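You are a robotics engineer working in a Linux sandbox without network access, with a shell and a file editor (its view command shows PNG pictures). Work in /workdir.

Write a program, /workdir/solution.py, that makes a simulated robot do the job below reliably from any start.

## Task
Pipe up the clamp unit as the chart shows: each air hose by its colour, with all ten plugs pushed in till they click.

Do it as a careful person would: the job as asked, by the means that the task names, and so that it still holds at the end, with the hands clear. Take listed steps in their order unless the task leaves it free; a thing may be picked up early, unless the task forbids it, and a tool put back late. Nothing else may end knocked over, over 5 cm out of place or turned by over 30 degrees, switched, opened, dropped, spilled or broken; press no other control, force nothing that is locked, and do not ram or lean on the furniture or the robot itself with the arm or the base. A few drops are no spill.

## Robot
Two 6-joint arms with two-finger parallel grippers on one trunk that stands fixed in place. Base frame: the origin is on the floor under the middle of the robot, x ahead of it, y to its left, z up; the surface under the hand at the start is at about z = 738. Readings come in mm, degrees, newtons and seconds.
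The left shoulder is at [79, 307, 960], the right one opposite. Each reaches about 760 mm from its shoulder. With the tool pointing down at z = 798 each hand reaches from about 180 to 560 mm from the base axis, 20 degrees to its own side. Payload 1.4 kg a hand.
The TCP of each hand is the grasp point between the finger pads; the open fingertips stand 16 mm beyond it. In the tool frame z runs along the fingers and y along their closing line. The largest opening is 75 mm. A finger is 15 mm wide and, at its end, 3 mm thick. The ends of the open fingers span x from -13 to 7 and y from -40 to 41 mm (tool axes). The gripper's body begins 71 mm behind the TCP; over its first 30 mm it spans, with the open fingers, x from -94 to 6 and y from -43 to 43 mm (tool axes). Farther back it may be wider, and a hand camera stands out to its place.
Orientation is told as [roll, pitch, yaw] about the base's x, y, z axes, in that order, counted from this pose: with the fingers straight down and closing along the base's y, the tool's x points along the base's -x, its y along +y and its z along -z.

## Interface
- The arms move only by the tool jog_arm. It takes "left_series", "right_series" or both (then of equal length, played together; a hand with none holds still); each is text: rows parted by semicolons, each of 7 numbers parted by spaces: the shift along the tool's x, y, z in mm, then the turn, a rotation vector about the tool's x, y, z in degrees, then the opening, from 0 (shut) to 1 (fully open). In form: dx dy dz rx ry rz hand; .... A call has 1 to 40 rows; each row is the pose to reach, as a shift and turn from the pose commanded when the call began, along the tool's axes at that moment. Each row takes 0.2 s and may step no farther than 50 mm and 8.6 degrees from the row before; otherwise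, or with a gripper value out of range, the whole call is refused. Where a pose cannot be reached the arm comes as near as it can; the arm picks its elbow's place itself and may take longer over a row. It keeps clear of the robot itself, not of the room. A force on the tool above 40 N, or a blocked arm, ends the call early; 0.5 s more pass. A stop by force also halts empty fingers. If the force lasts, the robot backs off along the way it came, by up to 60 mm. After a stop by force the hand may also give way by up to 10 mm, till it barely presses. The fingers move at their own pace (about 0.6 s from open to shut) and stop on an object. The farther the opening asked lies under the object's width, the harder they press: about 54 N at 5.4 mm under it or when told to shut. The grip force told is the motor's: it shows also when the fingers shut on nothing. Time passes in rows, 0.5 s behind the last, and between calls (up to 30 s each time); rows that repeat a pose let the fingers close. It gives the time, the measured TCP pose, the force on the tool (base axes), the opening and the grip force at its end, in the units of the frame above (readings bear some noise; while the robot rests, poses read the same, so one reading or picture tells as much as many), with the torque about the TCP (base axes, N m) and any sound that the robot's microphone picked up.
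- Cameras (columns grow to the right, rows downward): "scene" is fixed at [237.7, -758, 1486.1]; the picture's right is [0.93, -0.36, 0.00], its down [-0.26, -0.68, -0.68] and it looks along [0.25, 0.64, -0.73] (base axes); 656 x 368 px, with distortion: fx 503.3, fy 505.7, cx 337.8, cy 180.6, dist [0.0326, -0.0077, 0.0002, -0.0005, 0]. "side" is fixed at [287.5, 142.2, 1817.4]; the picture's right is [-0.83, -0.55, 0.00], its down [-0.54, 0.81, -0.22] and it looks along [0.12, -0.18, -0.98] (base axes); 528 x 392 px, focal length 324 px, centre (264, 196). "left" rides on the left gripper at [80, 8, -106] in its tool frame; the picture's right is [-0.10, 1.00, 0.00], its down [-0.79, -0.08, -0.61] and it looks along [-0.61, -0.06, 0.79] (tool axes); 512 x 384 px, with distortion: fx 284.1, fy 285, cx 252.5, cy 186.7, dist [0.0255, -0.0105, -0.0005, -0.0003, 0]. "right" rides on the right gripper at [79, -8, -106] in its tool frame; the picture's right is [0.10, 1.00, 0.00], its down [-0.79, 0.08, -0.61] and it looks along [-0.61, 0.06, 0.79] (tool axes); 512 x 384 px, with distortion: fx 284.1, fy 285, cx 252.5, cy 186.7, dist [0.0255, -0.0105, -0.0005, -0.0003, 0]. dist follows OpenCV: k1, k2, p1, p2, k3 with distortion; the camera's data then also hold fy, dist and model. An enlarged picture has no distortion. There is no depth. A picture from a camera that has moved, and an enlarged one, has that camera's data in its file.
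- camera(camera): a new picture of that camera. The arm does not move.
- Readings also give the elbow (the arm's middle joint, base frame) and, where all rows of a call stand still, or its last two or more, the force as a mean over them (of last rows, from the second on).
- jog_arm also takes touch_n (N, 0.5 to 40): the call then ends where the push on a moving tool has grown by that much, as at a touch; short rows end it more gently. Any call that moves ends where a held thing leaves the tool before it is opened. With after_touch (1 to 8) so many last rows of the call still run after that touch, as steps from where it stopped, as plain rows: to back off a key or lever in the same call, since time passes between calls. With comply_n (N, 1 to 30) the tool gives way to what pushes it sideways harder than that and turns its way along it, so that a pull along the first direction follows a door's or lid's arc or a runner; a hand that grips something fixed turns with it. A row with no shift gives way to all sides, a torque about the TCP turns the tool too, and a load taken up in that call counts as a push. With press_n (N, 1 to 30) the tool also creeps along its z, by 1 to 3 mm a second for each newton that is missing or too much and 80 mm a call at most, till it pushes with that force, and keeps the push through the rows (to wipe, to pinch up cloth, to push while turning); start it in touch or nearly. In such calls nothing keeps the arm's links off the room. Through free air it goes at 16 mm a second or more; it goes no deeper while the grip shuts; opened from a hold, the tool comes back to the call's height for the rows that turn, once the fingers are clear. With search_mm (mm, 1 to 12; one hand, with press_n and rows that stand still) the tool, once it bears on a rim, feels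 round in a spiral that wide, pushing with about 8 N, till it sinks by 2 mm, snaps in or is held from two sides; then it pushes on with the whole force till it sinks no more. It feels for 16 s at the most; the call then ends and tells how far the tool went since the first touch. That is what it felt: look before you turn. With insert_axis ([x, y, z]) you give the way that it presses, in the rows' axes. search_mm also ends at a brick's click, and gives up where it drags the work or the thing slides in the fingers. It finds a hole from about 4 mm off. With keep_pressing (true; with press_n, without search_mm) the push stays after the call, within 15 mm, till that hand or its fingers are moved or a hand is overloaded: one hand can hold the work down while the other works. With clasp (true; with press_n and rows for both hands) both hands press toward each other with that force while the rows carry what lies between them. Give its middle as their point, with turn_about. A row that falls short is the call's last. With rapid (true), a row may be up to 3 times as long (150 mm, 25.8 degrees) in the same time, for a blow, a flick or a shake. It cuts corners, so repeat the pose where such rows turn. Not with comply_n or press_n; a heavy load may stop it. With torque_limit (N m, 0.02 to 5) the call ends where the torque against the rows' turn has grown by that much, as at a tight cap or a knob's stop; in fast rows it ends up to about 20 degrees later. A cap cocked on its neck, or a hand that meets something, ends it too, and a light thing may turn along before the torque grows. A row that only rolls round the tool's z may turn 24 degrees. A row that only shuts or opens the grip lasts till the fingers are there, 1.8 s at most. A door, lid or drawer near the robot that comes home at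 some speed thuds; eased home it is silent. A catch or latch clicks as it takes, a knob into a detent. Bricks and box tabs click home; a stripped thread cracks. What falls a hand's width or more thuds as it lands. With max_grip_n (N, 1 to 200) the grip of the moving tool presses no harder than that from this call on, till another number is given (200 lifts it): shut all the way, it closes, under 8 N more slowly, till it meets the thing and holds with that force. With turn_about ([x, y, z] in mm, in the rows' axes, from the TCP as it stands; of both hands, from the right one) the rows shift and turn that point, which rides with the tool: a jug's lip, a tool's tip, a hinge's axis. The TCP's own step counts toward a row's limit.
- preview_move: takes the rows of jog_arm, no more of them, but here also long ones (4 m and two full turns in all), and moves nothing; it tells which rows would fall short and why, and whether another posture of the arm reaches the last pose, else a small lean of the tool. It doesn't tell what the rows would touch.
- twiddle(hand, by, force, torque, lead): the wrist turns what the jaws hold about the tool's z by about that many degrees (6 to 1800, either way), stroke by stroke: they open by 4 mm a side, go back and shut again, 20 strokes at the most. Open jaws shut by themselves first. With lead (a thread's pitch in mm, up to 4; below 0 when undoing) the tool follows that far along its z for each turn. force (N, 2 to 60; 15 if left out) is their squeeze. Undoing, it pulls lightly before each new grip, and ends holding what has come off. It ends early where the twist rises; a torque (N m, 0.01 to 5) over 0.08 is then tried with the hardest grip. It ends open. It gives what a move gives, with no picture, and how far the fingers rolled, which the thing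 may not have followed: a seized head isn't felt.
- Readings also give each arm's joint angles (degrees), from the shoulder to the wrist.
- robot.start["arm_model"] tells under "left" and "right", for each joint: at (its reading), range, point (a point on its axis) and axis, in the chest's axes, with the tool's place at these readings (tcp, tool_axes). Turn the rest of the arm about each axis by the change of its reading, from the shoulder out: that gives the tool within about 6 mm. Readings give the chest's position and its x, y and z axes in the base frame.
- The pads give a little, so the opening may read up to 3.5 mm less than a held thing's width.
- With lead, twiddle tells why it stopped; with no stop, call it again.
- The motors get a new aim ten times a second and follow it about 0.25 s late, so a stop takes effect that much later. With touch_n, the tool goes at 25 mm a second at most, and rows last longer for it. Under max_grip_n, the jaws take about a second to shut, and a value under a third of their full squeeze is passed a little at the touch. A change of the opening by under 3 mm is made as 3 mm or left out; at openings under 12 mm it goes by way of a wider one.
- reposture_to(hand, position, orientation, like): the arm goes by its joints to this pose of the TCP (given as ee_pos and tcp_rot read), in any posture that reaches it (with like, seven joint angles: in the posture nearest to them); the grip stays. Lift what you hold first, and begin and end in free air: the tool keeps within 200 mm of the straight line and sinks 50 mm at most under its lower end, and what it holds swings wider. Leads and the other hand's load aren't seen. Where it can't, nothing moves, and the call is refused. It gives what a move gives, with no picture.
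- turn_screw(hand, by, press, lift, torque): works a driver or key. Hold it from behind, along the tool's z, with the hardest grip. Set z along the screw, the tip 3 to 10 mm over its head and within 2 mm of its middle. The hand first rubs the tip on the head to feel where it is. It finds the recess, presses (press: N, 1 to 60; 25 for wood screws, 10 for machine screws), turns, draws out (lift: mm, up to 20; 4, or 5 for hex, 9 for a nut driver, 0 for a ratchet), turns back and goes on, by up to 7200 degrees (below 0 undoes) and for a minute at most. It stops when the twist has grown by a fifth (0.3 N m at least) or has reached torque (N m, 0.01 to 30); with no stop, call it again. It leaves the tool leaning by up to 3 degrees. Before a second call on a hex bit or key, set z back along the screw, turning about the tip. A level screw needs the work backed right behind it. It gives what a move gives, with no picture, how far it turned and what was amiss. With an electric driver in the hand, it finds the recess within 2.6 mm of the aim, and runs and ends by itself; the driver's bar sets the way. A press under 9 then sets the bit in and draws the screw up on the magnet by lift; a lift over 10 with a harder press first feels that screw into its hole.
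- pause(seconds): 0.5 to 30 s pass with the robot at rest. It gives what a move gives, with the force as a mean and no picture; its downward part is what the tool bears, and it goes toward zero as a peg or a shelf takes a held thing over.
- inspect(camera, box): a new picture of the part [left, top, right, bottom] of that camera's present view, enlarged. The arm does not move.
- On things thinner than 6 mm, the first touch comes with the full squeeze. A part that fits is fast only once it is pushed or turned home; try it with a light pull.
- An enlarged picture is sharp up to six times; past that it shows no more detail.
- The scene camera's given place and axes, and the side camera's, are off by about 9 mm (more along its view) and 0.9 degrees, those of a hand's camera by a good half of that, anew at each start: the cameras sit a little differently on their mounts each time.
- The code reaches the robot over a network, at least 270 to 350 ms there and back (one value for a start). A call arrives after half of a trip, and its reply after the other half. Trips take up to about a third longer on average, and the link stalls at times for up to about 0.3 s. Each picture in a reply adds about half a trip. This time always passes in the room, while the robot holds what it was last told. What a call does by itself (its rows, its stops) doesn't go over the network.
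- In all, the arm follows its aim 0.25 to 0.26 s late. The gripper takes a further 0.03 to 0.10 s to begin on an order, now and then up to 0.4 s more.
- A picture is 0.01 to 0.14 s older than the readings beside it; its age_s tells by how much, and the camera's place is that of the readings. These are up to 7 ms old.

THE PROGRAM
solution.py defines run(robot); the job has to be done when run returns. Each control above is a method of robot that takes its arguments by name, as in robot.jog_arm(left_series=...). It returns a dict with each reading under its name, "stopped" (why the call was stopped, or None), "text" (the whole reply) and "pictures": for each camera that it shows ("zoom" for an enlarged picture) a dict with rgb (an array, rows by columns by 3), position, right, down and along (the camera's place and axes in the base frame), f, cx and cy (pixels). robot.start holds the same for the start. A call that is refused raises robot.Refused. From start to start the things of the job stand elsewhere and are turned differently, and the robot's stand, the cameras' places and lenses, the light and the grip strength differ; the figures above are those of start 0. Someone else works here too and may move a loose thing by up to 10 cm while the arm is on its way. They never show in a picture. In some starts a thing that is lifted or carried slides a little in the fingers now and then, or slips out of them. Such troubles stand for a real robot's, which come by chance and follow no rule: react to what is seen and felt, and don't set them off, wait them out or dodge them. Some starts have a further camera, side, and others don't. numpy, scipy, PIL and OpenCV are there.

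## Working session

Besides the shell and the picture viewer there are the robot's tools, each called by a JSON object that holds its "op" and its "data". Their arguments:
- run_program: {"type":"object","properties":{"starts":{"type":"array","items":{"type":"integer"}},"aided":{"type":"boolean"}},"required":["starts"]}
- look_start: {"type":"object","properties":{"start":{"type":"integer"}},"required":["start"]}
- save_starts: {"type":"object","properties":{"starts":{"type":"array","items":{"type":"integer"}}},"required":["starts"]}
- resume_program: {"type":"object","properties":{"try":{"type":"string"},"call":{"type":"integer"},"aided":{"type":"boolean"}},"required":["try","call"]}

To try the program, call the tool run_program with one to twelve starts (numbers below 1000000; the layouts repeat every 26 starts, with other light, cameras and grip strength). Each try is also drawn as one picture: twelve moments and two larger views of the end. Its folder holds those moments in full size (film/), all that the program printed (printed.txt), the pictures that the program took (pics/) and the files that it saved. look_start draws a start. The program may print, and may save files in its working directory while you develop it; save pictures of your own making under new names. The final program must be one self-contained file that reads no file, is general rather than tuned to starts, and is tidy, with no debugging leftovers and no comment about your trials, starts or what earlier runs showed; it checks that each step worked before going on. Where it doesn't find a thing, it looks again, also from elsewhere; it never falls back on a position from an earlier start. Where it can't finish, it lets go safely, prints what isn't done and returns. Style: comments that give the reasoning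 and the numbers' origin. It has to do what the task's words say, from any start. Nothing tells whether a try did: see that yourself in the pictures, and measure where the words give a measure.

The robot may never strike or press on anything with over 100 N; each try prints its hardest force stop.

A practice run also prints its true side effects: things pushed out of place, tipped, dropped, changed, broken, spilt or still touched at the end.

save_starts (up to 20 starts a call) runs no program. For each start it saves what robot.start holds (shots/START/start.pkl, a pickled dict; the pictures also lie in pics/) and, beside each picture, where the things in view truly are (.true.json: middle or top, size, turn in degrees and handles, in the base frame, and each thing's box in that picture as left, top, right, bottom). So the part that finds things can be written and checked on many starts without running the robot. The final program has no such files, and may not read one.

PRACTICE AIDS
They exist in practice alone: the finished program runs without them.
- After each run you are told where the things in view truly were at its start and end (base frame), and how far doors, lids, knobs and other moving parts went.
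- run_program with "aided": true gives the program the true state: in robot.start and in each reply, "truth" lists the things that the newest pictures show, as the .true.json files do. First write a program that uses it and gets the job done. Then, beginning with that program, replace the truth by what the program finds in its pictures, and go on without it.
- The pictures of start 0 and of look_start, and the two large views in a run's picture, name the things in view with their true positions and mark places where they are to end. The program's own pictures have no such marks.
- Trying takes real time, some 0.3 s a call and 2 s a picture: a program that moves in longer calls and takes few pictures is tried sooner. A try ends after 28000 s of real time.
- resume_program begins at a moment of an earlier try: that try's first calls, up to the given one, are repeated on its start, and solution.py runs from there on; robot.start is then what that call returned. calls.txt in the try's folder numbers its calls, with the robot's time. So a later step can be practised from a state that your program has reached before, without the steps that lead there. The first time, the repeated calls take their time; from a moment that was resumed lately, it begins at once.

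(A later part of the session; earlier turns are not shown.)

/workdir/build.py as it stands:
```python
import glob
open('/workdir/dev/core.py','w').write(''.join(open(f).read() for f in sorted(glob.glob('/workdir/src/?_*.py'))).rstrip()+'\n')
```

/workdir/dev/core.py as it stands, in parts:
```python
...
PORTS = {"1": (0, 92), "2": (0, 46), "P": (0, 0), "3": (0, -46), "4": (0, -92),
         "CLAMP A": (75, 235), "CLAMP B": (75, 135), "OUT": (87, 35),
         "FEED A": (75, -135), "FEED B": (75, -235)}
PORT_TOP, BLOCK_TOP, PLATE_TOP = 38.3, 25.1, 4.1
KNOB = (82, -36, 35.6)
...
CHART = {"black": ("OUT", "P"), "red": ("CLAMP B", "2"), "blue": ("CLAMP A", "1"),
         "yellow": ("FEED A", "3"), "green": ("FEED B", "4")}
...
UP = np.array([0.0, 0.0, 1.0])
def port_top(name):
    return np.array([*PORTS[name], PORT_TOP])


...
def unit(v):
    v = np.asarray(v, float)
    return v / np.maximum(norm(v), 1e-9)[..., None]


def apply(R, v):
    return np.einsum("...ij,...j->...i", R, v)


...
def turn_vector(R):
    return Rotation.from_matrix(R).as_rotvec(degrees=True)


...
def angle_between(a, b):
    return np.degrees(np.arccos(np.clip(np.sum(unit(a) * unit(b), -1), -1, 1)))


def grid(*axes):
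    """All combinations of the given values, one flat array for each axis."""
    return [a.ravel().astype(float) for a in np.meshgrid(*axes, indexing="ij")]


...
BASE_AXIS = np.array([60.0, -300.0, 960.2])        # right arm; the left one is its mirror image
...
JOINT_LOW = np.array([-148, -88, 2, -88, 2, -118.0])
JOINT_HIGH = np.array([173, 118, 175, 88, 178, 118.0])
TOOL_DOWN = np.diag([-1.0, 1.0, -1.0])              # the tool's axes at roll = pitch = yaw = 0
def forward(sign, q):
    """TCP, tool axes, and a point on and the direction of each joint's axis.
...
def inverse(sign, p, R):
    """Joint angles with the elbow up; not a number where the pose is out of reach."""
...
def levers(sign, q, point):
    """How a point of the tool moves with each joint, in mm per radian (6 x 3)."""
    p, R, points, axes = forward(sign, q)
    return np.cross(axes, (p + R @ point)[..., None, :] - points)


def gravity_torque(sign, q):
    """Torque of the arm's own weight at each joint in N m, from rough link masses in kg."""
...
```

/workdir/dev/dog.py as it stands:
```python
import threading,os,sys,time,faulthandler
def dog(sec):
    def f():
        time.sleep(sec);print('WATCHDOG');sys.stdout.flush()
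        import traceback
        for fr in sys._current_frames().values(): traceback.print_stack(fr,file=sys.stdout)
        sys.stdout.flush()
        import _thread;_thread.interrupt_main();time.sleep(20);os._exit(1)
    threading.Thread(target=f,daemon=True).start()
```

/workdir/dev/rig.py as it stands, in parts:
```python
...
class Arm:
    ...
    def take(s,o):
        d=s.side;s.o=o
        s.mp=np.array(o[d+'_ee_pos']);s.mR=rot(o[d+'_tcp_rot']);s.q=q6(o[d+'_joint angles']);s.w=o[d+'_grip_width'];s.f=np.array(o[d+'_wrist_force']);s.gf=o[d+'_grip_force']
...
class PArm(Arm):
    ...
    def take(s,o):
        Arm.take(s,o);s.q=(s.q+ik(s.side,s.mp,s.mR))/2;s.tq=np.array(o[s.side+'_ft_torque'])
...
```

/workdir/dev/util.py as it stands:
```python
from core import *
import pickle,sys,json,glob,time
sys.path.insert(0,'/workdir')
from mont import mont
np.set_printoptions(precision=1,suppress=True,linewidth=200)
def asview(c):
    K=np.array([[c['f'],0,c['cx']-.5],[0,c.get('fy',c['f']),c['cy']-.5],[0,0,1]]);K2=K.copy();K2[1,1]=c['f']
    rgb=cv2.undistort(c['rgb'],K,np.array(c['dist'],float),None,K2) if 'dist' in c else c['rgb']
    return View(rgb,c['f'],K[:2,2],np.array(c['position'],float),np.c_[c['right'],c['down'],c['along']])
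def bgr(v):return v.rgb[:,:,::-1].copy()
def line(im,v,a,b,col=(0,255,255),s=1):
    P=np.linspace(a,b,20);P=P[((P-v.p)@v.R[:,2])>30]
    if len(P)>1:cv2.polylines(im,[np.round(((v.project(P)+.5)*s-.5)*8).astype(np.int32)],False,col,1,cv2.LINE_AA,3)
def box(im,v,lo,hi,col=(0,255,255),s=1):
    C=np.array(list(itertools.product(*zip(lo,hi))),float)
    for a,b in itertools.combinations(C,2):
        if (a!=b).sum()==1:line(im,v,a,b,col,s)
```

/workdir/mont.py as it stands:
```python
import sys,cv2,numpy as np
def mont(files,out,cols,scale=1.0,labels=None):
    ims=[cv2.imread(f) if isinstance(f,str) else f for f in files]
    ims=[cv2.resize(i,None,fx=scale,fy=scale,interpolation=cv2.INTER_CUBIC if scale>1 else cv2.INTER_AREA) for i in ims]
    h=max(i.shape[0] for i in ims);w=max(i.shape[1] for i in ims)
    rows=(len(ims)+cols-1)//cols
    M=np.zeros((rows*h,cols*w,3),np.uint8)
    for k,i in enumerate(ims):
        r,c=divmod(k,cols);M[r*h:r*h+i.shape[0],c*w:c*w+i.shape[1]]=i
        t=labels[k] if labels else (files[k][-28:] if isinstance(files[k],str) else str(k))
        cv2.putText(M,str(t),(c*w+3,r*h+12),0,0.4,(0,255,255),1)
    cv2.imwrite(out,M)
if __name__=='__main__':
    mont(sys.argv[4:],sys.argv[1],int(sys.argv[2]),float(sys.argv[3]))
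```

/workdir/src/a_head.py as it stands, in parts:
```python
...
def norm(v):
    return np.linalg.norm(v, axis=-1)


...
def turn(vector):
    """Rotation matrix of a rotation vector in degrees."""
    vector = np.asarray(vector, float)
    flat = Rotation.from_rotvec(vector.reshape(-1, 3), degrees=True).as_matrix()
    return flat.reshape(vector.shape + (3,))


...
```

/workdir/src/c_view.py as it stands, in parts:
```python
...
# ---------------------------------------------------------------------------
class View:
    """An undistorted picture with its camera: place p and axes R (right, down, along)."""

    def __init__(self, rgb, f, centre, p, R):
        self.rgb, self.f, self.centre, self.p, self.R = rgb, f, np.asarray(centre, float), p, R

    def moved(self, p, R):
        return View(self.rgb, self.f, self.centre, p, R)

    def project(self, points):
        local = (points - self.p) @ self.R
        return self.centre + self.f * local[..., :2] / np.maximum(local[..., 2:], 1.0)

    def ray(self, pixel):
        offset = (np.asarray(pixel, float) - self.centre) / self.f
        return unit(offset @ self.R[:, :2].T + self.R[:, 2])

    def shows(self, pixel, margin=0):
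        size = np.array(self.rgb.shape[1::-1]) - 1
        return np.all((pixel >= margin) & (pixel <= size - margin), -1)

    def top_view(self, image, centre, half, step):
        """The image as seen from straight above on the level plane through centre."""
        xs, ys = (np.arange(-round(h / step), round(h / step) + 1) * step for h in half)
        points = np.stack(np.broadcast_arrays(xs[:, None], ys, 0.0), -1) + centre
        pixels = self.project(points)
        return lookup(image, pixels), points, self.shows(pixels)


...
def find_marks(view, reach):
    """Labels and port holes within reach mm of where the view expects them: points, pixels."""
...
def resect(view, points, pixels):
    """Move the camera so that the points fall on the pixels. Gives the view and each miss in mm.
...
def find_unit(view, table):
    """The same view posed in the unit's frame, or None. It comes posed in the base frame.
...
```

View /workdir/v/a.png

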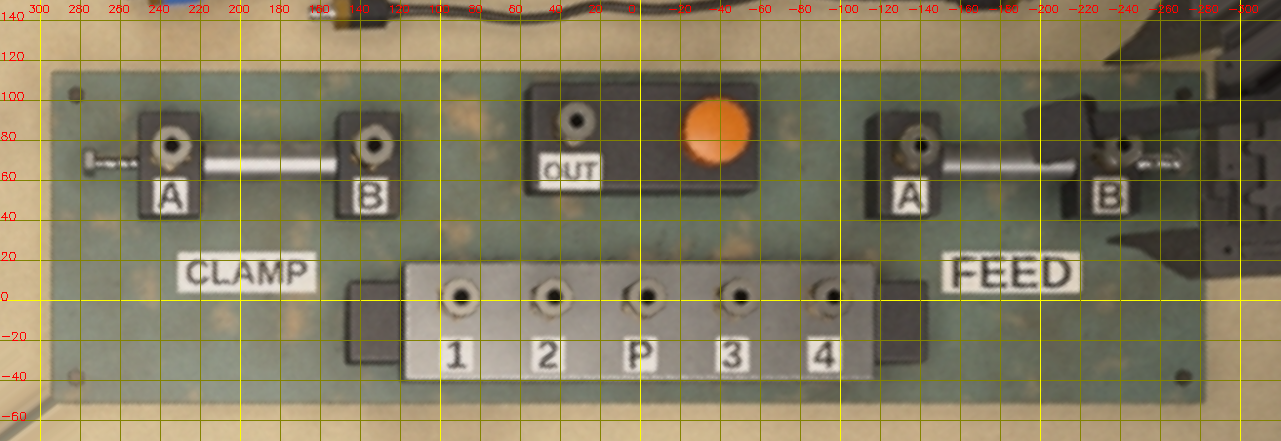

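View /workdir/v/b.png

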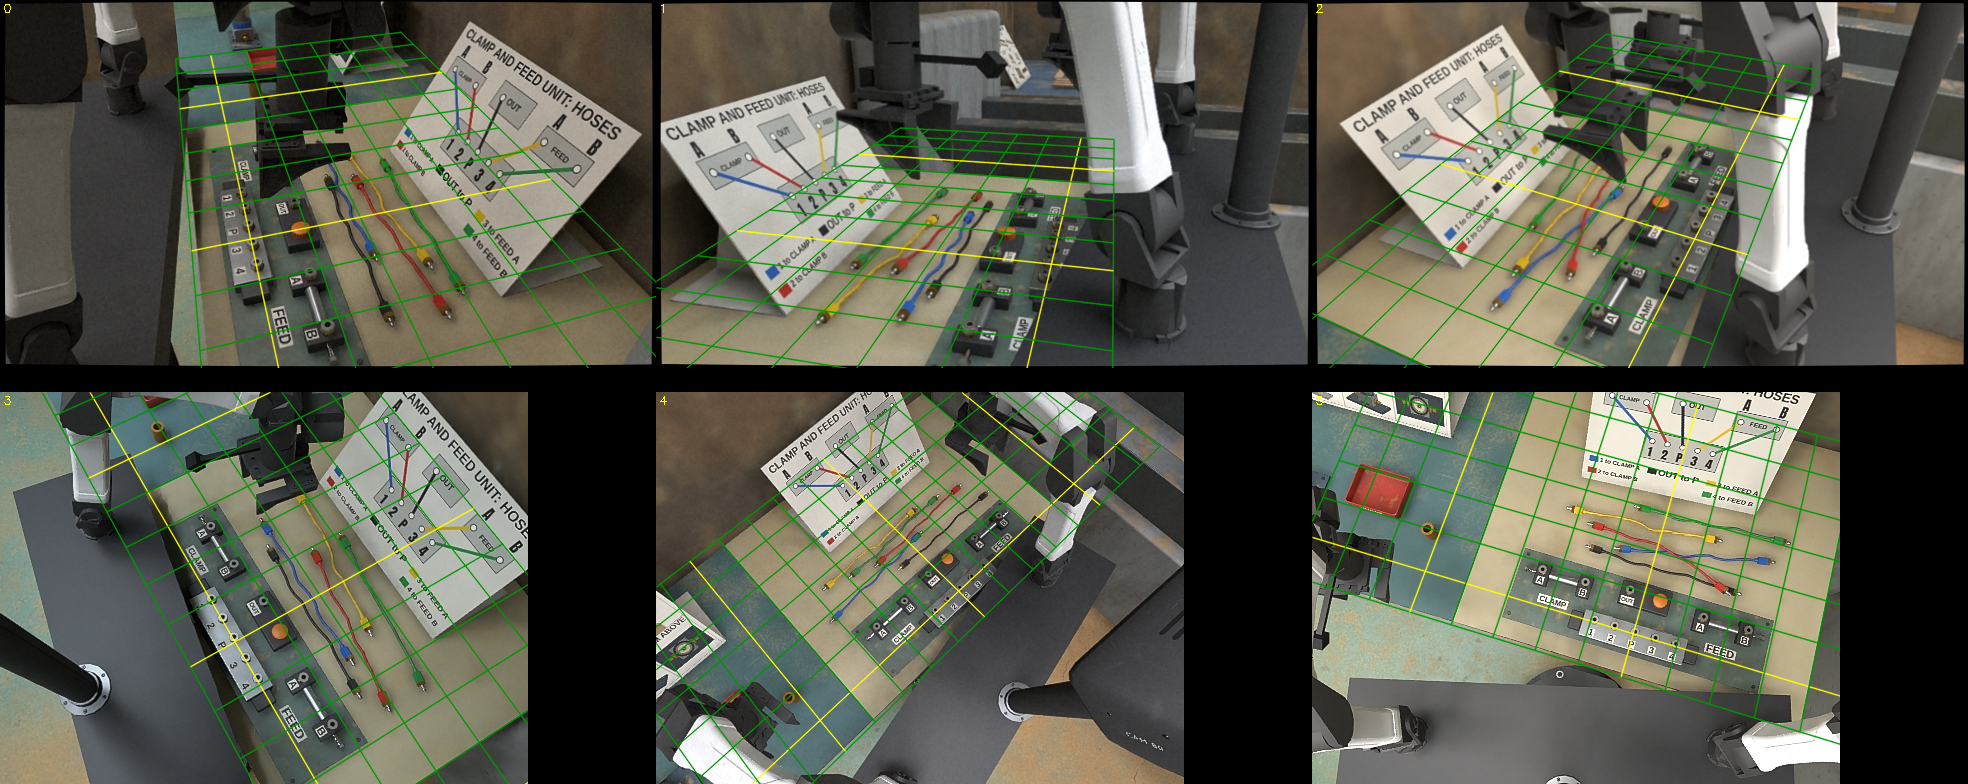

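```bash
cd /workdir/dev && cat > t_boards.py <<'E'
from util import *
B={}
for k in range(26):
    st=pickle.load(open(f'/workdir/shots/{k}/start.pkl','rb'))
    t=json.load(open(glob.glob(f'/workdir/shots/{k}/pics/*side.true.json')[0]))
    t=t if isinstance(t,list) else t['things']
    T={}
    for f in glob.glob(f'/workdir/shots/{k}/pics/*.true.json'):
        t=json.load(open(f));t=t if isinstance(t,list) else t['things']
        for x in t:T[(x['name'],tuple(x['centre']))]=x
    t=list(T.values())
    table=np.median([x['centre'][2] for x in t if 'plug' in x['name']])-7.8
    res=[]
    for n in ('scene','side'):
        v=asview(st['pictures'][n]);u=find_unit(v,738)
        if u is not None:
            R=v.R@u.R.T;o=v.p-R@u.p;o=v.p+(o-v.p)*(table-v.p[2])/(o[2]-v.p[2])
            res.append([*o,np.degrees(np.arctan2(R[1,0],R[0,0]))])
    b=np.mean(res,0);Rb=turn([0,0,b[3]])
    H={c:[(np.array(x['centre'])-b[:3])@Rb for x in t if x['name']==c+' hose plug'] for c in CHART}
    B[k]=(b,H)
    r={c:int(min(norm((Rb@p+b[:3])[:2]-[60,s*300]) for p in H[c] for s in(1,-1))) for c in H if H[c]}
    print(k,b.round(),list(r.values()),[len(h) for h in H.values()],[(x['name'][:6],((np.array(x['centre'])-b[:3])@Rb).round().tolist()) for x in t if 'hose' not in x['name']][:2],[(c,p.round().tolist()) for c in H for p in H[c] if p[2]>11 or p[0]<135 or p[0]>315 or abs(p[1])>330])
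pickle.dump(B,open('boards.pkl','wb'))
E
python3 t_boards.py | sed 's/\.0//g'; cat > t_room.py <<'E'
from util import *
B=pickle.load(open('boards.pkl','rb'));V=pickle.load(open('V.pkl','rb'))[:3]
def inb(c,k):
    v=asview(c);b=B[k][0];Rb=turn([0,0,b[3]]);return v.moved((v.p-b[:3])@Rb,Rb.T@v.R)
for k,n in((10,'right'),(21,'right'),(0,'side'),(14,'side')):V.append(inb(pickle.load(open(f'/workdir/shots/{k}/start.pkl','rb'))['pictures'][n],k))
V.append(inb(pickle.load(open('/workdir/runs/015_start0/log.pkl','rb'))[0],0))
I=[]
for v in V:
    im=bgr(v)
    C=[[335,-200,0],[335,200,0],[510,200,250],[510,-200,250]]
    for a,b in zip(C,C[1:]+C[:1]):line(im,v,a,b)
    box(im,v,[-90,-400,-1],[600,400,0],(0,255,0))
    box(im,v,[-600,-900,-100],[300,-600,100],(0,0,255))
    box(im,v,[300,-900,-100],[700,-500,400],(255,0,255))
    I.append(cv2.resize(im,None,fx=384/im.shape[0],fy=384/im.shape[0]))
mont(I,'/workdir/v/b.png',3,.9,list('01234567'))
E
python3 t_room.py
```

```text
0 [ 406. -140.  738.   -3.] [499, 573, 533, 598, 645] [2, 2, 2, 2, 2] [('bronze', [94, 501, 21])] [('red', [213, -332, 8])]
1 [268.  11. 737.   5.] [409, 461, 376, 435, 512] [2, 2, 2, 2, 2] [('bronze', [96, 510, 22])] []
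2 [225.  20. 738.  -4.] [313, 370, 429, 448, 492] [2, 2, 2, 2, 2] [] [('green', [342, -234, 8])]
3 [328. -88. 742.  -8.] [387, 466, 452, 541, 530] [2, 2, 2, 2, 2] [('bronze', [85, 513, 21])] []
4 [451. -19. 747.  -2.] [546, 614, 606, 657, 700] [2, 2, 2, 2, 2] [('bronze', [97, 509, 21])] []
5 [ 375. -120.  740.   -4.] [474, 539, 480, 557, 589] [2, 2, 2, 2, 2] [('bronze', [74, 528, 21])] [('black', [113, 70, 11])]
6 [450. -55. 746.  -7.] [520, 619, 582, 703, 685] [2, 2, 2, 2, 2] [('bronze', [90, 517, 21])] []
7 [274. -86. 738.   4.] [368, 335, 390, 479, 500] [2, 2, 2, 2, 2] [('bronze', [93, 508, 21])] [('black', [40, 55, 23]), ('red', [22, 24, 33]), ('blue', [228, -95, 14])]
8 [ 232. -189.  741.  -11.] [315, 373, 355, 411, 387] [2, 2, 2, 2, 2] [('bronze', [75, 525, 21])] []
9 [452. -78. 747. -10.] [522, 579, 587, 650, 646] [2, 2, 2, 2, 2] [('bronze', [94, 511, 22])] []
10 [ 274. -147.  735.  -15.] [334, 332, 426, 451, 485] [2, 2, 2, 2, 2] [('bronze', [100, 526, 21])] [('red', [160, -155, 23])]
11 [ 359. -165.  741.   -6.] [452, 522, 479, 505, 578] [2, 2, 2, 2, 2] [('bronze', [94, 526, 21])] [('yellow', [198, -11, 13])]
12 [457.  80. 749.   1.] [570, 640, 616, 659, 673] [2, 2, 2, 2, 2] [('bronze', [89, 529, 22])] []
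13 [ 372. -221.  731.  -13.] [438, 546, 478, 565, 583] [2, 2, 2, 2, 2] [('bronze', [94, 520, 21])] []
14 [473. 144. 744.   7.] [437, 680, 509, 588, 667] [2, 2, 2, 2, 2] [] [('black', [35, 106, 13]), ('blue', [118, 210, 8])]
15 [307.  35. 737.  11.] [350, 462, 359, 465, 544] [2, 2, 2, 2, 2] [] [('black', [108, 125, 12])]
16 [375. -20. 736.  13.] [481, 537, 463, 486, 631] [2, 2, 2, 2, 2] [('bronze', [94, 515, 21])] [('yellow', [346, -18, 9]), ('green', [331, 98, 8])]
17 [490. -59. 744.  -9.] [550, 620, 591, 683, 692] [2, 2, 2, 2, 2] [] []
18 [278.  45. 742.   9.] [382, 427, 366, 473, 482] [2, 2, 2, 2, 2] [('bronze', [104, 516, 21])] [('green', [316, -68, 8])]
19 [222.  15. 735.   8.] [334, 404, 324, 417, 484] [2, 2, 2, 2, 2] [] []
20 [453. -26. 743.  -3.] [548, 594, 612, 573, 701] [2, 2, 2, 2, 2] [] [('red', [318, 126, 9]), ('green', [324, -289, 8])]
21 [350. -97. 731.   1.] [453, 531, 410, 512, 588] [2, 2, 2, 2, 2] [('bronze', [93, 513, 22])] [('blue', [136, 436, 8]), ('blue', [25, 131, 29]), ('yellow', [329, 134, 8])]
22 [416. 116. 748. -13.] [488, 567, 592, 594, 603] [2, 2, 2, 2, 2] [] []
23 [ 410. -119.  739.  -10.] [485, 581, 533, 501, 618] [2, 2, 2, 2, 2] [] []
24 [394. -20. 735.  -1.] [554, 493, 430, 611, 622] [2, 2, 2, 2, 2] [] [('black', [394, 62, 111]), ('black', [137, 17, 12]), ('blue', [88, 340, 8])]
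25 [352.  27. 742.   4.] [470, 503, 451, 485, 584] [2, 2, 2, 2, 2] [('bronze', [79, 515, 21])] []
```

View /workdir/v/b.png

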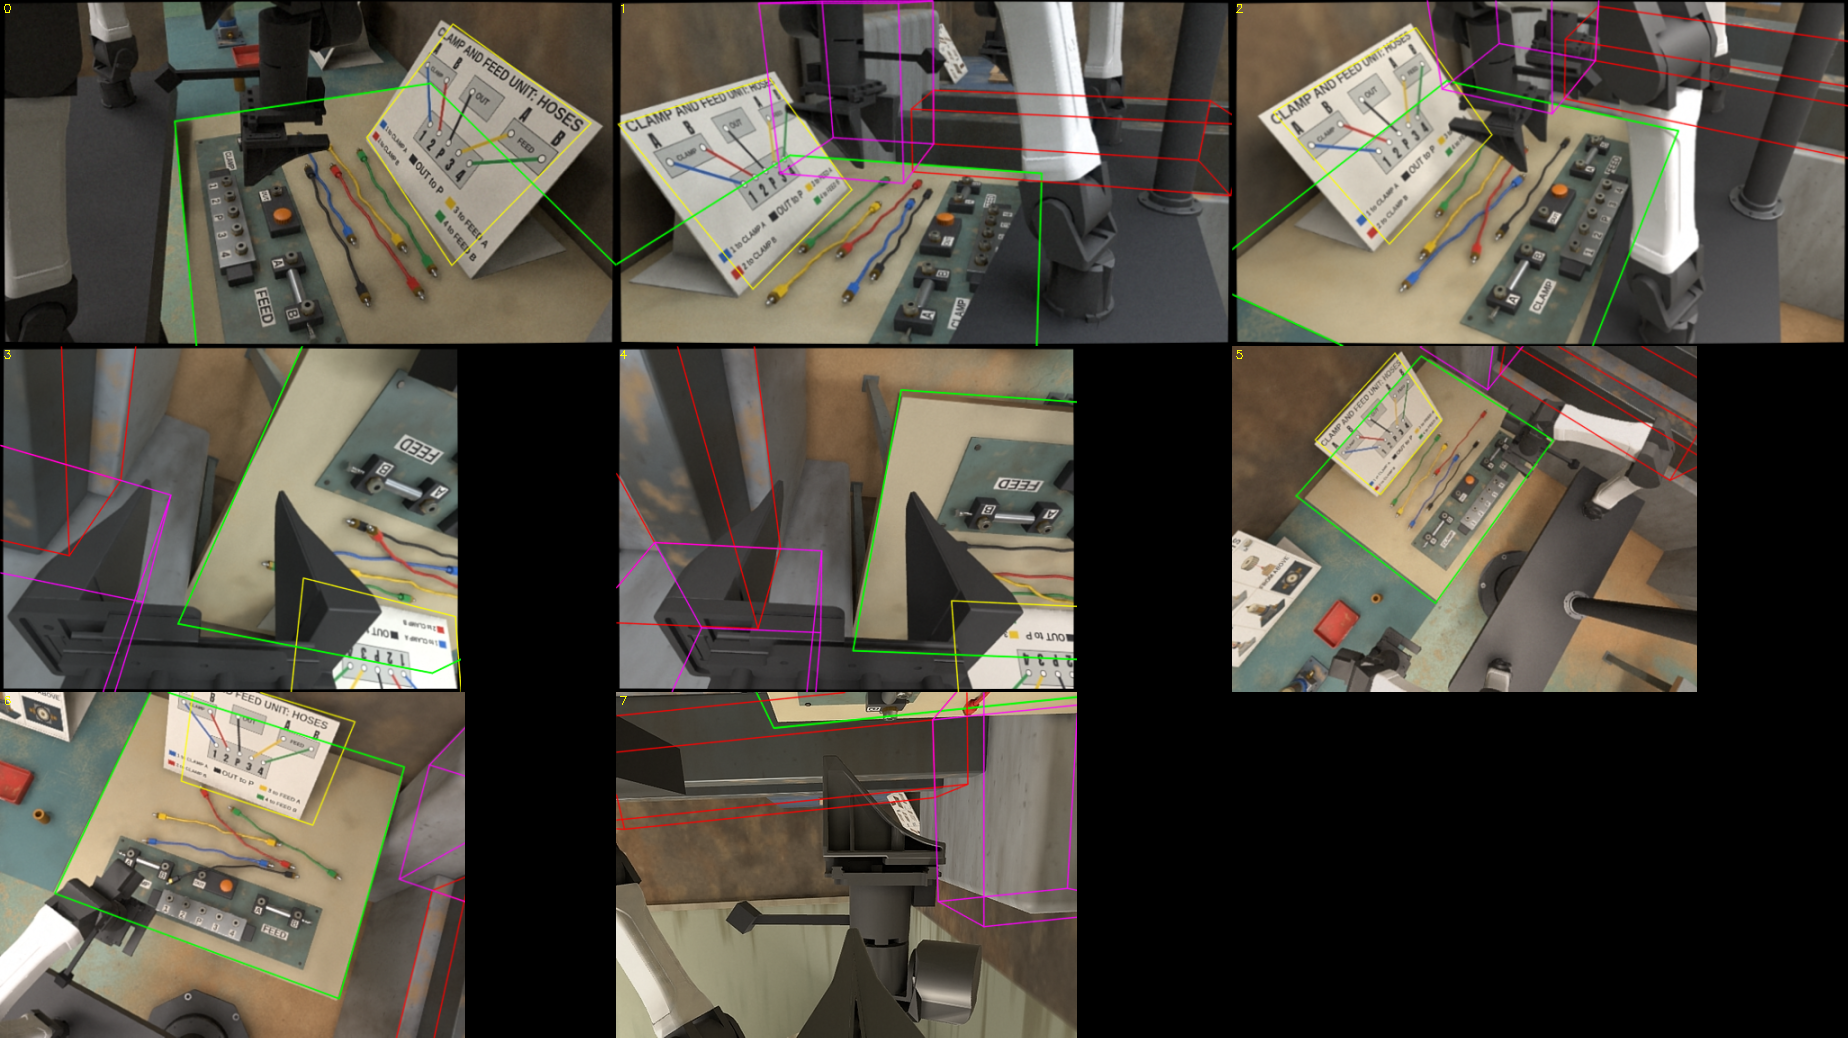

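```bash
cd /workdir/dev && python3 armfit3.py
```

```text
[  78.59   -6.41 -106.98] [-0.01 -0.05  0.1  -0.16 -0.03  0.04]
[  79.17   -6.65 -107.12] [ 0.06  0.04  0.05 -0.07  0.03  0.1 ]
[  78.87   -6.42 -106.54] [ 0.03  0.03  0.04 -0.02 -0.   -0.08]
[  79.16   -6.67 -106.62] [ 0.08  0.08  0.02 -0.    0.01  0.04]
[  78.94   -6.45 -106.96] [-0.    0.06 -0.04 -0.06 -0.06 -0.01]
[  78.54   -6.38 -106.62] [-0.06 -0.11  0.05  0.01 -0.07 -0.03]
[ 415.05 -145.34  736.24   -1.43]
[[ 1.07  0.02 -0.12 -3.11  0.4  -1.53]
 [ 4.33  1.53 -1.53 -0.4  -0.34  2.58]
 [-0.16  0.    0.   -0.05 -0.26 -0.09]
 [-0.    0.03  0.05  0.2   0.35  0.06]
 [ 0.    0.   -0.    0.12  0.06  0.28]
 [-1.74  0.25 -0.91 -0.25 -0.49  0.52]
 [-1.89  0.82 -0.23  1.07 -0.69  3.32]
 [ 3.21 -1.86 -1.67  0.11 -0.19  0.9 ]
 [-0.11  0.   -0.   -0.1  -0.3  -0.16]
 [ 0.    0.01  0.09  0.08 -0.38 -0.07]
 [ 0.    0.01 -0.    0.14  0.45 -0.35]
 [ 1.74 -0.25  0.91 -0.19 -0.94 -0.57]]
[0.39 0.4  0.34 0.07 0.09 0.07]
[[ 0.    9.1   4.83 -0.07 -0.01 -0.  ]
 [ 0.    7.61  5.53  0.43 -0.16  0.02]
 [ 0.    7.76  4.88 -0.09 -0.38  0.03]
 [ 0.    7.02  4.59 -0.36 -0.43  0.04]
 [ 0.    6.5   5.   -0.08 -0.38  0.02]]
```

```bash
cd /workdir/src && cat > e_arm.py <<'E'
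# ---------------------------------------------------------------------------
# An arm: its calibration and its motion.
# ---------------------------------------------------------------------------
class Trouble(Exception):
    """A step did not work out; the caller looks again and tries another way."""


class Calibration:
    """Ties an arm's joint readings and its camera to the unit's frame."""

    # What is fitted, each with its expected spread: the unit's place and turn, the joints'
    # zeros, the camera's shift and turn on its mount, the joints' give per N m, their play.
    SPREAD = np.r_[300, 300, 15, 0.3, 0.3, 30, [2.5] * 6, [5] * 3, [0.4] * 3,
                   0.01, 0.05, 0.05, 0.5, 0.5, 0.5, 0.01, 0.01, 0.01, 0.25, 0.25, 0.25]
    MIDDLE = np.array([350.0, 0, 738])              # of the table in front of the robot

    def __init__(self, sign, camera_place, camera_axes):
        self.sign, self.nominal = sign, (camera_place, camera_axes)
        self.sightings = []
        self.use(np.zeros(len(self.SPREAD)))

    def use(self, x):
        self.x = x
        self.origin, self.axes = self.MIDDLE + x[:3], turn(x[3:6])
        self.camera_place = self.nominal[0] + x[12:15]
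        self.camera_axes = turn(x[15:18]) @ self.nominal[1]

    def joint_error(self, q):
        torque = gravity_torque(self.sign, q)
        return self.x[6:12] + self.x[18:24] * torque + self.x[24:30] * np.tanh(torque / 0.2)

    def to_unit(self, points):
        return (points - self.origin) @ self.axes

    def tool(self, q):
        p, R, _, _ = forward(self.sign, q + self.joint_error(q))
        return self.to_unit(p), self.axes.T @ R

    def camera(self, q):
        p, R = self.tool(q)
        return p + R @ self.camera_place, R @ self.camera_axes

    def joints(self, p, R):
        """The readings at which the tool truly has this pose."""
        q = inverse(self.sign, p @ self.axes.T + self.origin, self.axes @ R)
        return q - self.joint_error(q - self.x[6:12])

    def add(self, q, view, points):
        """Take in a view that was posed on these points of the unit, and fit anew."""
        middle = points.mean(0)
        sight = unit(points - view.p)
        across = np.eye(3) - sight[:, :, None] * sight[:, None]
        swing = np.cross(np.eye(3), np.radians(points - middle)[:, None]).transpose(0, 2, 1)
        slopes = np.concatenate([across, across @ swing], 2).reshape(-1, 6)
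        # A mark is found to 0.15 mm; the play of the joints adds 0.4 mm and 0.1 degrees.
        spread = 0.15 ** 2 * np.linalg.inv(slopes.T @ slopes + 1e-6 * np.eye(6))
        spread += np.diag([0.4] * 3 + [0.1] * 3) ** 2
        weight = np.linalg.inv(np.linalg.cholesky(spread))
        self.sightings.append((q, middle, (middle - view.p) @ view.R, view.R, weight))
        qs, middles, local, seen_axes, weights = map(np.array, zip(*self.sightings))

        def residual(x):
            self.use(x)
            p, R = self.camera(qs)
            miss = np.c_[p + apply(R, local) - middles, turn_vector(R @ seen_axes.transpose(0, 2, 1))]
            return np.r_[apply(weights, miss).ravel(), x / self.SPREAD]

        fit = least_squares(residual, self.x, x_scale=self.SPREAD, loss="soft_l1", f_scale=3, max_nfev=25)
        self.use(fit.x)


# A joint's torque per degree that it lags its command, in N m, and half its friction band.
STIFFNESS = np.radians([80, 80, 80, 10, 10, 10])
FRICTION = np.array([0.5, 1.3, 1.1, 1.1, 0.9, 0.9])
FULL_OPENING = 75.0
GRIP_POINT = np.array([-3.0, 0, 11.5])              # where a plug's axis passes between the pads


class Arm:
    """Drives one arm by joint angles and keeps track of the pose last commanded."""

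    def __init__(self, robot, side, sounds):
        self.robot, self.side, self.sounds = robot, side, sounds
        self.sign = 1 if side == "right" else -1
        self.read(robot.start)
        picture = robot.start["pictures"].get(side) or robot.camera(camera=side)["pictures"][side]
        p, R = forward(self.sign, self.q)[:2]
        axes = np.column_stack([picture["right"], picture["down"], picture["along"]])
        self.model = Calibration(self.sign, (np.array(picture["position"]) - p) @ R, turn(turn_vector(R.T @ axes)))
        self.opening = min(self.width, FULL_OPENING)
        self.sag = np.array([0, 0.25, 0.35, 0, 0, 0])       # first guess; settle() learns it
        self.resync()

    def read(self, reply):
        axes = Rotation.from_euler("xyz", reply[self.side + "_tcp_rot"], degrees=True).as_matrix() @ TOOL_DOWN
        told = np.delete(np.array(reply[self.side + "_joint angles"], float), 2)    # the third is a dummy
        solved = inverse(self.sign, np.array(reply[self.side + "_ee_pos"], float), axes)
        self.q = solved if np.all(abs(solved - told) < 1) else told
        self.width = reply[self.side + "_grip_width"]
        self.force = np.array(reply[self.side + "_wrist_force"], float)
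        self.heard = str(reply.get("heard") or "")
        if self.heard:
            self.sounds.append(self.heard)

    def resync(self):
        """Rows count from the commanded pose, which is never told: so command the present one."""
        self.command = self.q.copy()
        p, R = forward(self.sign, self.command)[:2]
        angles = Rotation.from_matrix(R @ TOOL_DOWN).as_euler("xyz", degrees=True)
        try:
            self.read(self.robot.reposture_to(hand=self.side, position=p.tolist(), orientation=angles.tolist(),
                                              like=np.insert(self.command, 2, 0).tolist()))
        except self.robot.Refused:
            pass                                    # then the measured pose is the best guess

    def pose(self):
        return self.model.tool(self.q)

    def play(self, commands, rapid=False):
        """Send one row for each set of joint angles. False if the robot cut them short."""
        for first in range(0, len(commands), 40):
            part = np.array(commands[first:first + 40])
            p0, R0 = forward(self.sign, self.command)[:2]
            p, R = forward(self.sign, part)[:2]
            rows = np.c_[(p - p0) @ R0, turn_vector(R0.T @ R), np.full(len(part), self.opening / FULL_OPENING)]
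            series = "; ".join(" ".join("%.3f" % value for value in row) for row in rows)
            reply = self.robot.jog_arm(**{self.side + "_series": series}, rapid=rapid)
            self.read(reply)
            self.command = part[-1]
            if reply["stopped"] or "out of reach" in reply["text"]:
                self.resync()
                return False
        return True

    def spaced(self, waypoints, pace=1.0):
        """Rows through the waypoints, each within the 50 mm and 8.6 degrees that a row may take."""
        rows, last = [], self.command
        for q in waypoints:
            p, R = forward(self.sign, np.linspace(last, q, 11))[:2]
            steps = max(norm(np.diff(p, axis=0)).max() / 45,
                        norm(turn_vector(R[1:] @ R[:-1].transpose(0, 2, 1))).max() / 8)
            rows += list(np.linspace(last, q, int(10 * steps / pace) + 2)[1:])
            last = q
        return rows

    def move(self, waypoints, pace=1.0):
        """Go through joint waypoints. The command leads each joint by its friction."""
        commands, last = [], self.q
        for q in waypoints:
            lead = 0.8 * FRICTION * np.clip((q - last) / 0.3, -1, 1) - self.sag
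            commands += [last + 0.05 * (q - last) + lead, q + lead]
            last = q
        rows = self.spaced(commands, pace)
        return self.play(rows + rows[-1:])

    def tremor(self, q):
        """One friction band for each joint, signed so that together they hardly move the fingers."""
        choices = FRICTION * np.array(list(itertools.product((1, -1), repeat=6)))
        return choices[norm(choices @ levers(self.sign, q, GRIP_POINT)).argmin()]

    def settle(self, q, strength=1.8, swings=8, share=0.5, free=True):
        """Come to rest within about a millimetre of q, getting there in the given share of the time.

        Friction stops a joint up to a degree from its command. A fading tremor keeps the joints
        sliding to and fro about the aim, so that they end in the middle of their friction bands."""
        rows = np.arange(2 * swings)
        way = np.minimum(1, (rows + 1) / (share * len(rows)))[:, None]
        size = np.repeat(np.linspace(strength, 0.6, swings) * (-1) ** np.arange(swings), 2)[:, None]
        commands = self.q + way * (q - self.q) + size * self.tremor(q) - self.sag
        done = self.play([*commands, q - self.sag], rapid=True)
        if done and free:
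            self.sag += 0.7 * np.clip(self.q - q, -0.6, 0.6)
        return done

    def grip(self, opening):
        self.opening = opening
        return self.play([self.command] * 2)

    def photo(self, target=None, span=None):
        """A picture of the hand camera, enlarged to show span mm round the target if one is given."""
        p, R = self.model.camera(self.q)
        box = np.array([0, 0, *PICTURE_SIZE], float)
        if target is not None:
            whole = View(None, FOCAL_LENGTH, PICTURE_CENTRE, p, R)
            depth = max((target - p) @ R[:, 2], 50)
            size = PICTURE_SIZE * np.clip(span * FOCAL_LENGTH / depth / PICTURE_SIZE[1], 1 / 6, 1)
            corner = np.clip(whole.project(target) - size / 2, 0, PICTURE_SIZE - size)
            box = np.r_[corner, corner + size]
        picture = self.robot.inspect(camera=self.side, box=[int(round(b)) for b in box])["pictures"]["zoom"]
        return View(np.ascontiguousarray(picture["rgb"]), picture["f"],
                    [picture["cx"] - 0.5, picture["cy"] - 0.5], p, R)


E
cat > f_world.py <<'E'
# ---------------------------------------------------------------------------
# What stands in the way, and paths round it.
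# ---------------------------------------------------------------------------
# Boxes in the unit's frame, as lowest and highest corner.
FIXTURES = np.array([
    [[-95, -405, -300], [700, 1500, 0]],            # the tables
    [[-50, -295, 0], [118, 295, PLATE_TOP]],
    [[-40, -146, 0], [20, 146, BLOCK_TOP]],         # manifold and its coils
    [[54, -58, 0], [108, 58, BLOCK_TOP]],           # regulator
    [[42, 118, 0], [95, 280, BLOCK_TOP]],           # clamp cylinder
    [[42, -280, 0], [95, -118, BLOCK_TOP]],         # feed cylinder
    [[-900, -1200, -300], [700, -590, 110]],        # the lathe to the right: bed
    [[300, -1200, -300], [900, -490, 420]],         # and headstock
    [[55, 475, 0], [300, 900, 55]],                 # parts on the table to the left
    [[300, 560, 0], [700, 1100, 300]],              # and their chart
], float)
CHART_FOOT, CHART_NORMAL, CHART_HALF_WIDTH, CHART_HEIGHT = 345.0, unit([-0.83, 0, 0.56]), 225.0, 265.0
DECK = np.array([[-300, -427, 795], [150, 427, 855]], float)     # the robot's own, in the base frame
DECK_GAP = 12.0                                     # the robot refuses to come nearer to itself


def hand_balls(opening):
    """Balls (x, y, z, radius) that fill the hand, in the tool frame; from pictures of it."""
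    balls = [(-44, 0, -115, 30), (-74, 0, -104, 17), (-82, 0, -80, 12), (-6, 0, -80, 12),
             (15, 0, -120, 8), (45, 0, -120, 8)]
    for side in (-1, 1):
        balls += [(x, side * (opening / 2 + y), z, r) for x, y, z, r in (
            (-5, 1, 11, 4), (-3, 2, -6, 7), (-20, 2, -9, 7), (-4, 6, -32, 10), (-42, 6, -36, 10))]
        balls += [(x, side * 31, z, 12) for x, z in ((-6, -62), (-44, -62), (-82, -68), (-6, -82), (-82, -82))]
    return np.array(balls, float)


def box_distance(points, boxes):
    outside = np.maximum(boxes[..., 0, :] - points, points - boxes[..., 1, :])
    return norm(np.maximum(outside, 0)) + np.minimum(outside.max(-1), 0)


def ball_distance(points, balls):
    """From each point to the nearest of the balls."""
    if len(balls) == 0:
        return np.full(points.shape[:-1], 1e3)
    flat, centres = points.reshape(-1, 3).astype(np.float32), balls[:, :3].astype(np.float32)
    squares = (flat ** 2).sum(1)[:, None] - 2 * flat @ centres.T + (centres ** 2).sum(1)
    return (np.sqrt(np.maximum(squares, 0)) - balls[:, 3].astype(np.float32)).min(1).reshape(points.shape[:-1])


def as_balls(points, radius):
    points = np.reshape(points, (-1, 3))
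    return np.c_[points, np.full(len(points), radius)]


def arm_balls(arm, q, opening):
    """Centres (base frame) and radii of balls that fill the arm from the elbow on."""
    p, R, points, axes = forward(arm.sign, q)
    elbow, wrist, knuckle = (points[..., i, :] for i in (2, 3, 4))
    camera = arm.model.camera_place - 13 * arm.model.camera_axes[:, 2]
    hand = np.vstack([hand_balls(opening), [*camera, 17]])
    links = [(knuckle, 36), (knuckle - 58 * arm.sign * axes[..., 4, :], 40), (wrist, 48), (elbow, 55)]
    links += [(wrist + k * (elbow - wrist), 45) for k in (0.25, 0.5, 0.75)]
    centres = np.concatenate([p[..., None, :] + hand[:, :3] @ np.swapaxes(R, -1, -2),
                              np.stack([centre for centre, _ in links], -2)], -2)
    return centres, np.r_[hand[:, 3], [radius for _, radius in links]]


def self_clearance(arm, q, opening=30.0):
    """How far a commanded posture is from those that the robot refuses, in mm; 3 mm count as a degree."""
    centres, radii = arm_balls(arm, q, opening)
    post = np.hypot(centres[..., 0] - BASE_AXIS[0], abs(centres[..., 1]) + BASE_AXIS[1]) - 52
    post = np.maximum(post, centres[..., 2] - 1010)
    body = (np.minimum(box_distance(centres, DECK), post) - radii).min(-1) - DECK_GAP
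    return np.minimum(body, 3 * np.minimum(q - JOINT_LOW, JOINT_HIGH - q).min(-1))


def fixture_distance(points):
    chart = np.maximum((points - [CHART_FOOT, 0, 0]) @ CHART_NORMAL,
                       np.maximum(abs(points[..., 1]) - CHART_HALF_WIDTH, points[..., 2] - CHART_HEIGHT))
    boxes = box_distance(points.astype(np.float32)[..., None, :], FIXTURES.astype(np.float32)).min(-1)
    return np.minimum(boxes, chart)


class Obstacles:
    """The surroundings of one arm. Hard things must be kept clear of; soft ones (hoses) should be."""

    def __init__(self, arm, other, hard=(), soft=()):
        self.arm = arm
        centres, radii = arm_balls(other, other.q, FULL_OPENING)
        upper_arm = np.linspace(*forward(other.sign, other.q)[2][1:3], 4)
        self.hard = np.vstack([as_balls([port_top(name) - 9 * UP for name in PORTS], 11),
                               as_balls(KNOB - 14 * UP, 18),
                               np.c_[arm.model.to_unit(centres), radii + 30][radii > 8],
                               as_balls(arm.model.to_unit(np.vstack([upper_arm, centres[radii < 5]])), 60), *hard])
        self.soft = np.vstack([np.zeros((0, 4)), *soft])

    def gaps(self, q, opening, load=None):
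        """For each posture: the gap to hard things, and how deep hoses are pushed into.

        load holds further balls in the tool frame."""
        model = self.arm.model
        centres, radii = arm_balls(self.arm, q + model.joint_error(q), opening)
        centres = model.to_unit(centres)
        if load is not None:
            p, R = model.tool(q)
            centres = np.concatenate([centres, p[..., None, :] + load[:, :3] @ np.swapaxes(R, -1, -2)], -2)
            radii = np.r_[radii, load[:, 3]]
        hard = np.minimum(fixture_distance(centres), ball_distance(centres, self.hard)) - radii
        soft = ball_distance(centres, self.soft) - radii
        return hard.min(-1), soft.min(-1)

    def path(self, start, goal, opening, load=None, extra_cost=None):
        """Joint waypoints from start to goal, the straight way bent at two places as needed."""
        arm, rng = self.arm, np.random.default_rng(0)
        ends = np.array([start, goal])
        end_hard, end_soft = self.gaps(ends, opening, load)
        end_self = self_clearance(arm, ends, opening)
        p, R = arm.model.tool(np.linspace(start, goal, 4))
        blend = np.stack([np.interp(np.linspace(0, 3, 25), range(4), row) for row in np.eye(4)], 1)

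        def judge(bends):
            corners = np.concatenate([np.broadcast_to(start, (len(bends), 1, 6)), bends,
                                      np.broadcast_to(goal, (len(bends), 1, 6))], 1)
            q = blend @ corners
            hard, soft = self.gaps(q, opening, load)
            own = self_clearance(arm, q, opening)
            places, axes = arm.model.tool(q)
            steps = norm(np.diff(places, axis=1)) + 1.5 * abs(np.diff(q, axis=1)).max(-1)
            # Friction takes the hand up to 20 mm off its path, so that much room is wanted.
            crowding = (np.maximum(0, 28 - hard) ** 2 / 25 + np.maximum(0, 22 - soft) ** 2 / 60
                        + np.maximum(0, 18 - own) ** 2 / 20)
            if extra_cost is not None:
                crowding = crowding + extra_cost(places, axes)
            cost = (steps * (1 + (crowding[:, 1:] + crowding[:, :-1]) / 2)).sum(1)
            breach = (np.maximum(0, min(8, end_hard.min() - 1) - hard.min(1))
                      + np.maximum(0, min(4, end_self.min() - 1) - own.min(1)))
            return cost + 1e4 * (breach > 0) + 1e3 * breach, breach, cost / steps.sum(1).clip(1)

        straight = np.linspace(start, goal, 4)[1:3]
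        _, breach, excess = judge(straight[None])
        if breach[0] == 0 and excess[0] < 1.2:
            return [goal]
        seeds = [straight] + [arm.model.joints(p[pair] + lift * UP, R[pair])
                              for lift in (0, 40, 90, 150) for pair in ([1, 2], [0, 3], [0, 2], [1, 3])]
        bends = np.array([seed for seed in seeds if np.isfinite(seed).all()])
        for scatter in (14, 10, 7, 5, 3):
            best = bends[np.argsort(judge(bends)[0])[:5]]
            noise = rng.normal(size=(9, *best.shape)) * 0.6 + rng.normal(size=(9, len(best), 1, 6)) * 0.8
            bends = np.concatenate([best, *(best + scatter * noise * [0.6, 0.7, 0.9, 1.3, 1.3, 1.3])])
        cost, breach, _ = judge(bends)
        if breach[cost.argmin()] > 0:
            raise Trouble("no free way for the %s arm" % arm.side)
        return [*bends[cost.argmin()], goal]


def in_range(q, margin):
    return np.all((q > JOINT_LOW + margin) & (q < JOINT_HIGH - margin), -1)


def viewpoints(obstacles, target, distance):
    """Free postures with the target in the part of the picture above the fingers, and their sight lines."""
    model = obstacles.arm.model
    roll, pitch, yaw = grid(range(-45, 46, 15), range(-60, 46, 15), range(-160, 161, 20))
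    R = Rotation.from_euler("xyz", np.c_[roll, pitch, yaw], degrees=True).as_matrix() @ TOOL_DOWN
    sight = R @ model.camera_axes @ unit([0, -0.35, 1])
    q = model.joints(target - distance * sight - R @ model.camera_place, R)
    keep = in_range(q, 5) & (sight[:, 2] < -0.3)
    q, sight = q[keep], sight[keep]
    hard, soft = obstacles.gaps(q, 10.0)
    keep = (hard > 30) & (soft > 15) & (self_clearance(obstacles.arm, q) > 14)
    return q[keep], sight[keep]


E
python3 - <<'E'
s=open('c_view.py').read()
s=s.replace('''class View:''','''PICTURE_SIZE = np.array([512, 384])                 # of a hand camera, undistorted
PICTURE_CENTRE, FOCAL_LENGTH = np.array([252.0, 186.5]), 287.7


class View:''',1)
open('c_view.py','w').write(s)
E
cat > h_job.py <<'E'
# ---------------------------------------------------------------------------
# The job.
# ---------------------------------------------------------------------------
PARKED = np.array([-12.0, -25, 112, 65, 90, 0])     # folded up over the arm's own corner of the deck


class Job:
    def __init__(self, robot):
        self.robot, self.sounds = robot, []
        self.arms = [Arm(robot, side, self.sounds) for side in ("left", "right")]

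    def other(self, arm):
        return self.arms[arm is self.arms[0]]

    def obstacles(self, arm):
        return Obstacles(arm, self.other(arm))

    def go(self, arm, q):
        if not arm.move(self.obstacles(arm).path(arm.q, q, max(arm.opening, arm.width))):
            raise Trouble("the %s arm was stopped on its way" % arm.side)

    def park(self, arm):
        if abs(arm.q - PARKED).max() > 5:
            self.go(arm, PARKED)

    def sight_unit(self, arm, reach):
        """Add a view of the unit to the arm's calibration."""
        view = arm.photo()
        for reach in (reach, 3):
            points, pixels = find_marks(view, reach)
            if len(points) < 7:
                return False
            view, miss = resect(view, points, pixels)
        good = miss < 0.6
        if good.sum() < 7:
            return False
        arm.model.add(arm.q, resect(view, points[good], pixels[good])[0], points[good])
        return True

    def search_unit(self, arm):
        """Look over the table from high up until the unit is seen."""
        for x, y, pitch, yaw in ((320, 190, 12, 20), (400, 150, 0, 15), (280, 120, 25, 35), (330, 300, 15, 0),
                                 (420, 280, -10, 0), (330, 60, 10, 45), (270, 330, 25, -20)):
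            R = turn([0, 0, arm.sign * yaw]) @ turn([0, pitch, 0]) @ TOOL_DOWN
            for z in (1000, 970, 940):              # as high as the wrist's range allows
                q = inverse(arm.sign, np.array([x, -arm.sign * y, z]), R)
                if in_range(q, 3):
                    break
            else:
                continue
            self.go(arm, q)
            view = arm.photo()
            view = find_unit(view.moved(view.p + Calibration.MIDDLE, view.R), Calibration.MIDDLE[2])
            if view is not None:
                arm.model.add(arm.q, view, find_marks(view, 3)[0])
                return True
        return False

    def calibrate(self, arm):
        """View the unit from postures as unlike as can be, which tells the joints' errors apart."""
        if not self.search_unit(arm):
            return
        obstacles = self.obstacles(arm)
        options = [viewpoints(obstacles, np.array([30, y, BLOCK_TOP]), distance)
                   for y in (-110, 0, 110) for distance in (230, 290)]
        options = np.vstack([q[sight[:, 2] < -0.72] for q, sight in options])
        options = options[obstacles.gaps(options, 10.0)[0] > 50]
        chosen = [arm.q]
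        for _ in range(min(10, len(options))):
            apart = norm((options[:, None] - chosen) * [1.5, 1.5, 1.5, 1, 1, 0.6]).min(1)
            chosen.append(options[apart.argmax()])
        del chosen[0]
        while chosen:
            q = chosen.pop(int(np.argmin(abs(np.array(chosen) - arm.q).max(1))))
            self.go(arm, q)
            self.sight_unit(arm, 20 if len(arm.model.sightings) < 5 else 8)


E
cd .. && python3 build.py && cat > dev/harness.py <<'E'
"""Wraps the robot: logs calls, pictures and truth for offline work."""
import pickle,time,traceback,sys,numpy as np
import core
from dog import dog
np.set_printoptions(precision=1,suppress=True,linewidth=200)
PH=[];STATE={'t':0,'n':0,'truth':None,'tag':''}
class Wrap:
    def __init__(s,r):s.r=r;s.start=r.start;s.Refused=r.Refused
    def __getattr__(s,n):
        f=getattr(s.r,n)
        def g(**k):
            STATE['n']+=1
            try:o=f(**k)
            except s.r.Refused as e:print('  !REFUSED',n,str(e)[:200]);raise
            STATE['t']=o.get('time_s',STATE['t'])
            if o.get('pictures'):STATE['truth']=o.get('truth')
            x={a:b for a,b in o.items() if (a in('stopped','heard') or 'out of reach' in a) and b}
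            if x:print('  !call %d t=%.0f %s'%(STATE['n'],STATE['t'],n),str(x)[:260])
            return o
        return g
_photo=core.Arm.photo
def photo(arm,*a,**k):
    v=_photo(arm,*a,**k);v.index=len(PH)
    PH.append(dict(view=v,side=arm.side,q=arm.q.copy(),tool=arm.pose(),x=arm.model.x.copy(),truth=STATE['truth'],width=arm.width,call=STATE['n'],t=STATE['t'],tag=STATE['tag'] or sys._getframe(1).f_code.co_name));return v
core.Arm.photo=photo
def guard(robot,f,sec):
    dog(sec);t0=time.process_time();t1=time.time();keep={}
    try:f(Wrap(robot),keep)
    except BaseException:traceback.print_exc(file=sys.stdout)
    pickle.dump((PH,keep),open('log.pkl','wb'))
    print('cpu %.0f real %.0f'%(time.process_time()-t0,time.time()-t1))
E
cat > solution.py <<'E'
import sys;sys.path.insert(0,'/workdir/dev')
from harness import *
from core import *
def main(robot,keep):
    job=Job(robot)
    for a in job.arms:a.opening=0;job.park(a)
    for a in job.arms:
        job.calibrate(a);keep[a.side]=a.model;print(a.side,len(a.model.sightings),a.model.x[:18],np.round(a.model.x[18:],2).tolist(),STATE['t'])
        ob=job.obstacles(a)
        q,s=viewpoints(ob,np.array([190,-a.sign*90,0.]),360);k=(angle_between(s,-UP)+.3*abs(q[:,5]-q[:,0])+.3*abs(q[:,4]-90)).argmin()
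        job.go(a,q[k]);STATE['tag']='survey';v=a.photo()
        B=pickle.load(open('/workdir/dev/boards.pkl','rb'));import os;H=B[int(os.getcwd().split('start')[-1])%26][1]
        P=[(c,p) for c in H for p in H[c]]
        for c,p in P:
            if v.shows(v.project(p),10):STATE['tag']='far '+c;a.photo(p,90);PH[-1]['guess']=p
        for c,p in P:
            if p[1]*a.sign>0:continue
            q,s=viewpoints(ob,p,210)
            if len(q):
                job.go(a,q[(angle_between(s,-UP)+.3*abs(q-a.q).max(1)).argmin()]);STATE['tag']='near '+c;a.photo(p,80);PH[-1]['guess']=p
        STATE['tag']='';job.park(a)
def run(robot):guard(robot,main,900)
E
```

```text
(no output)
```

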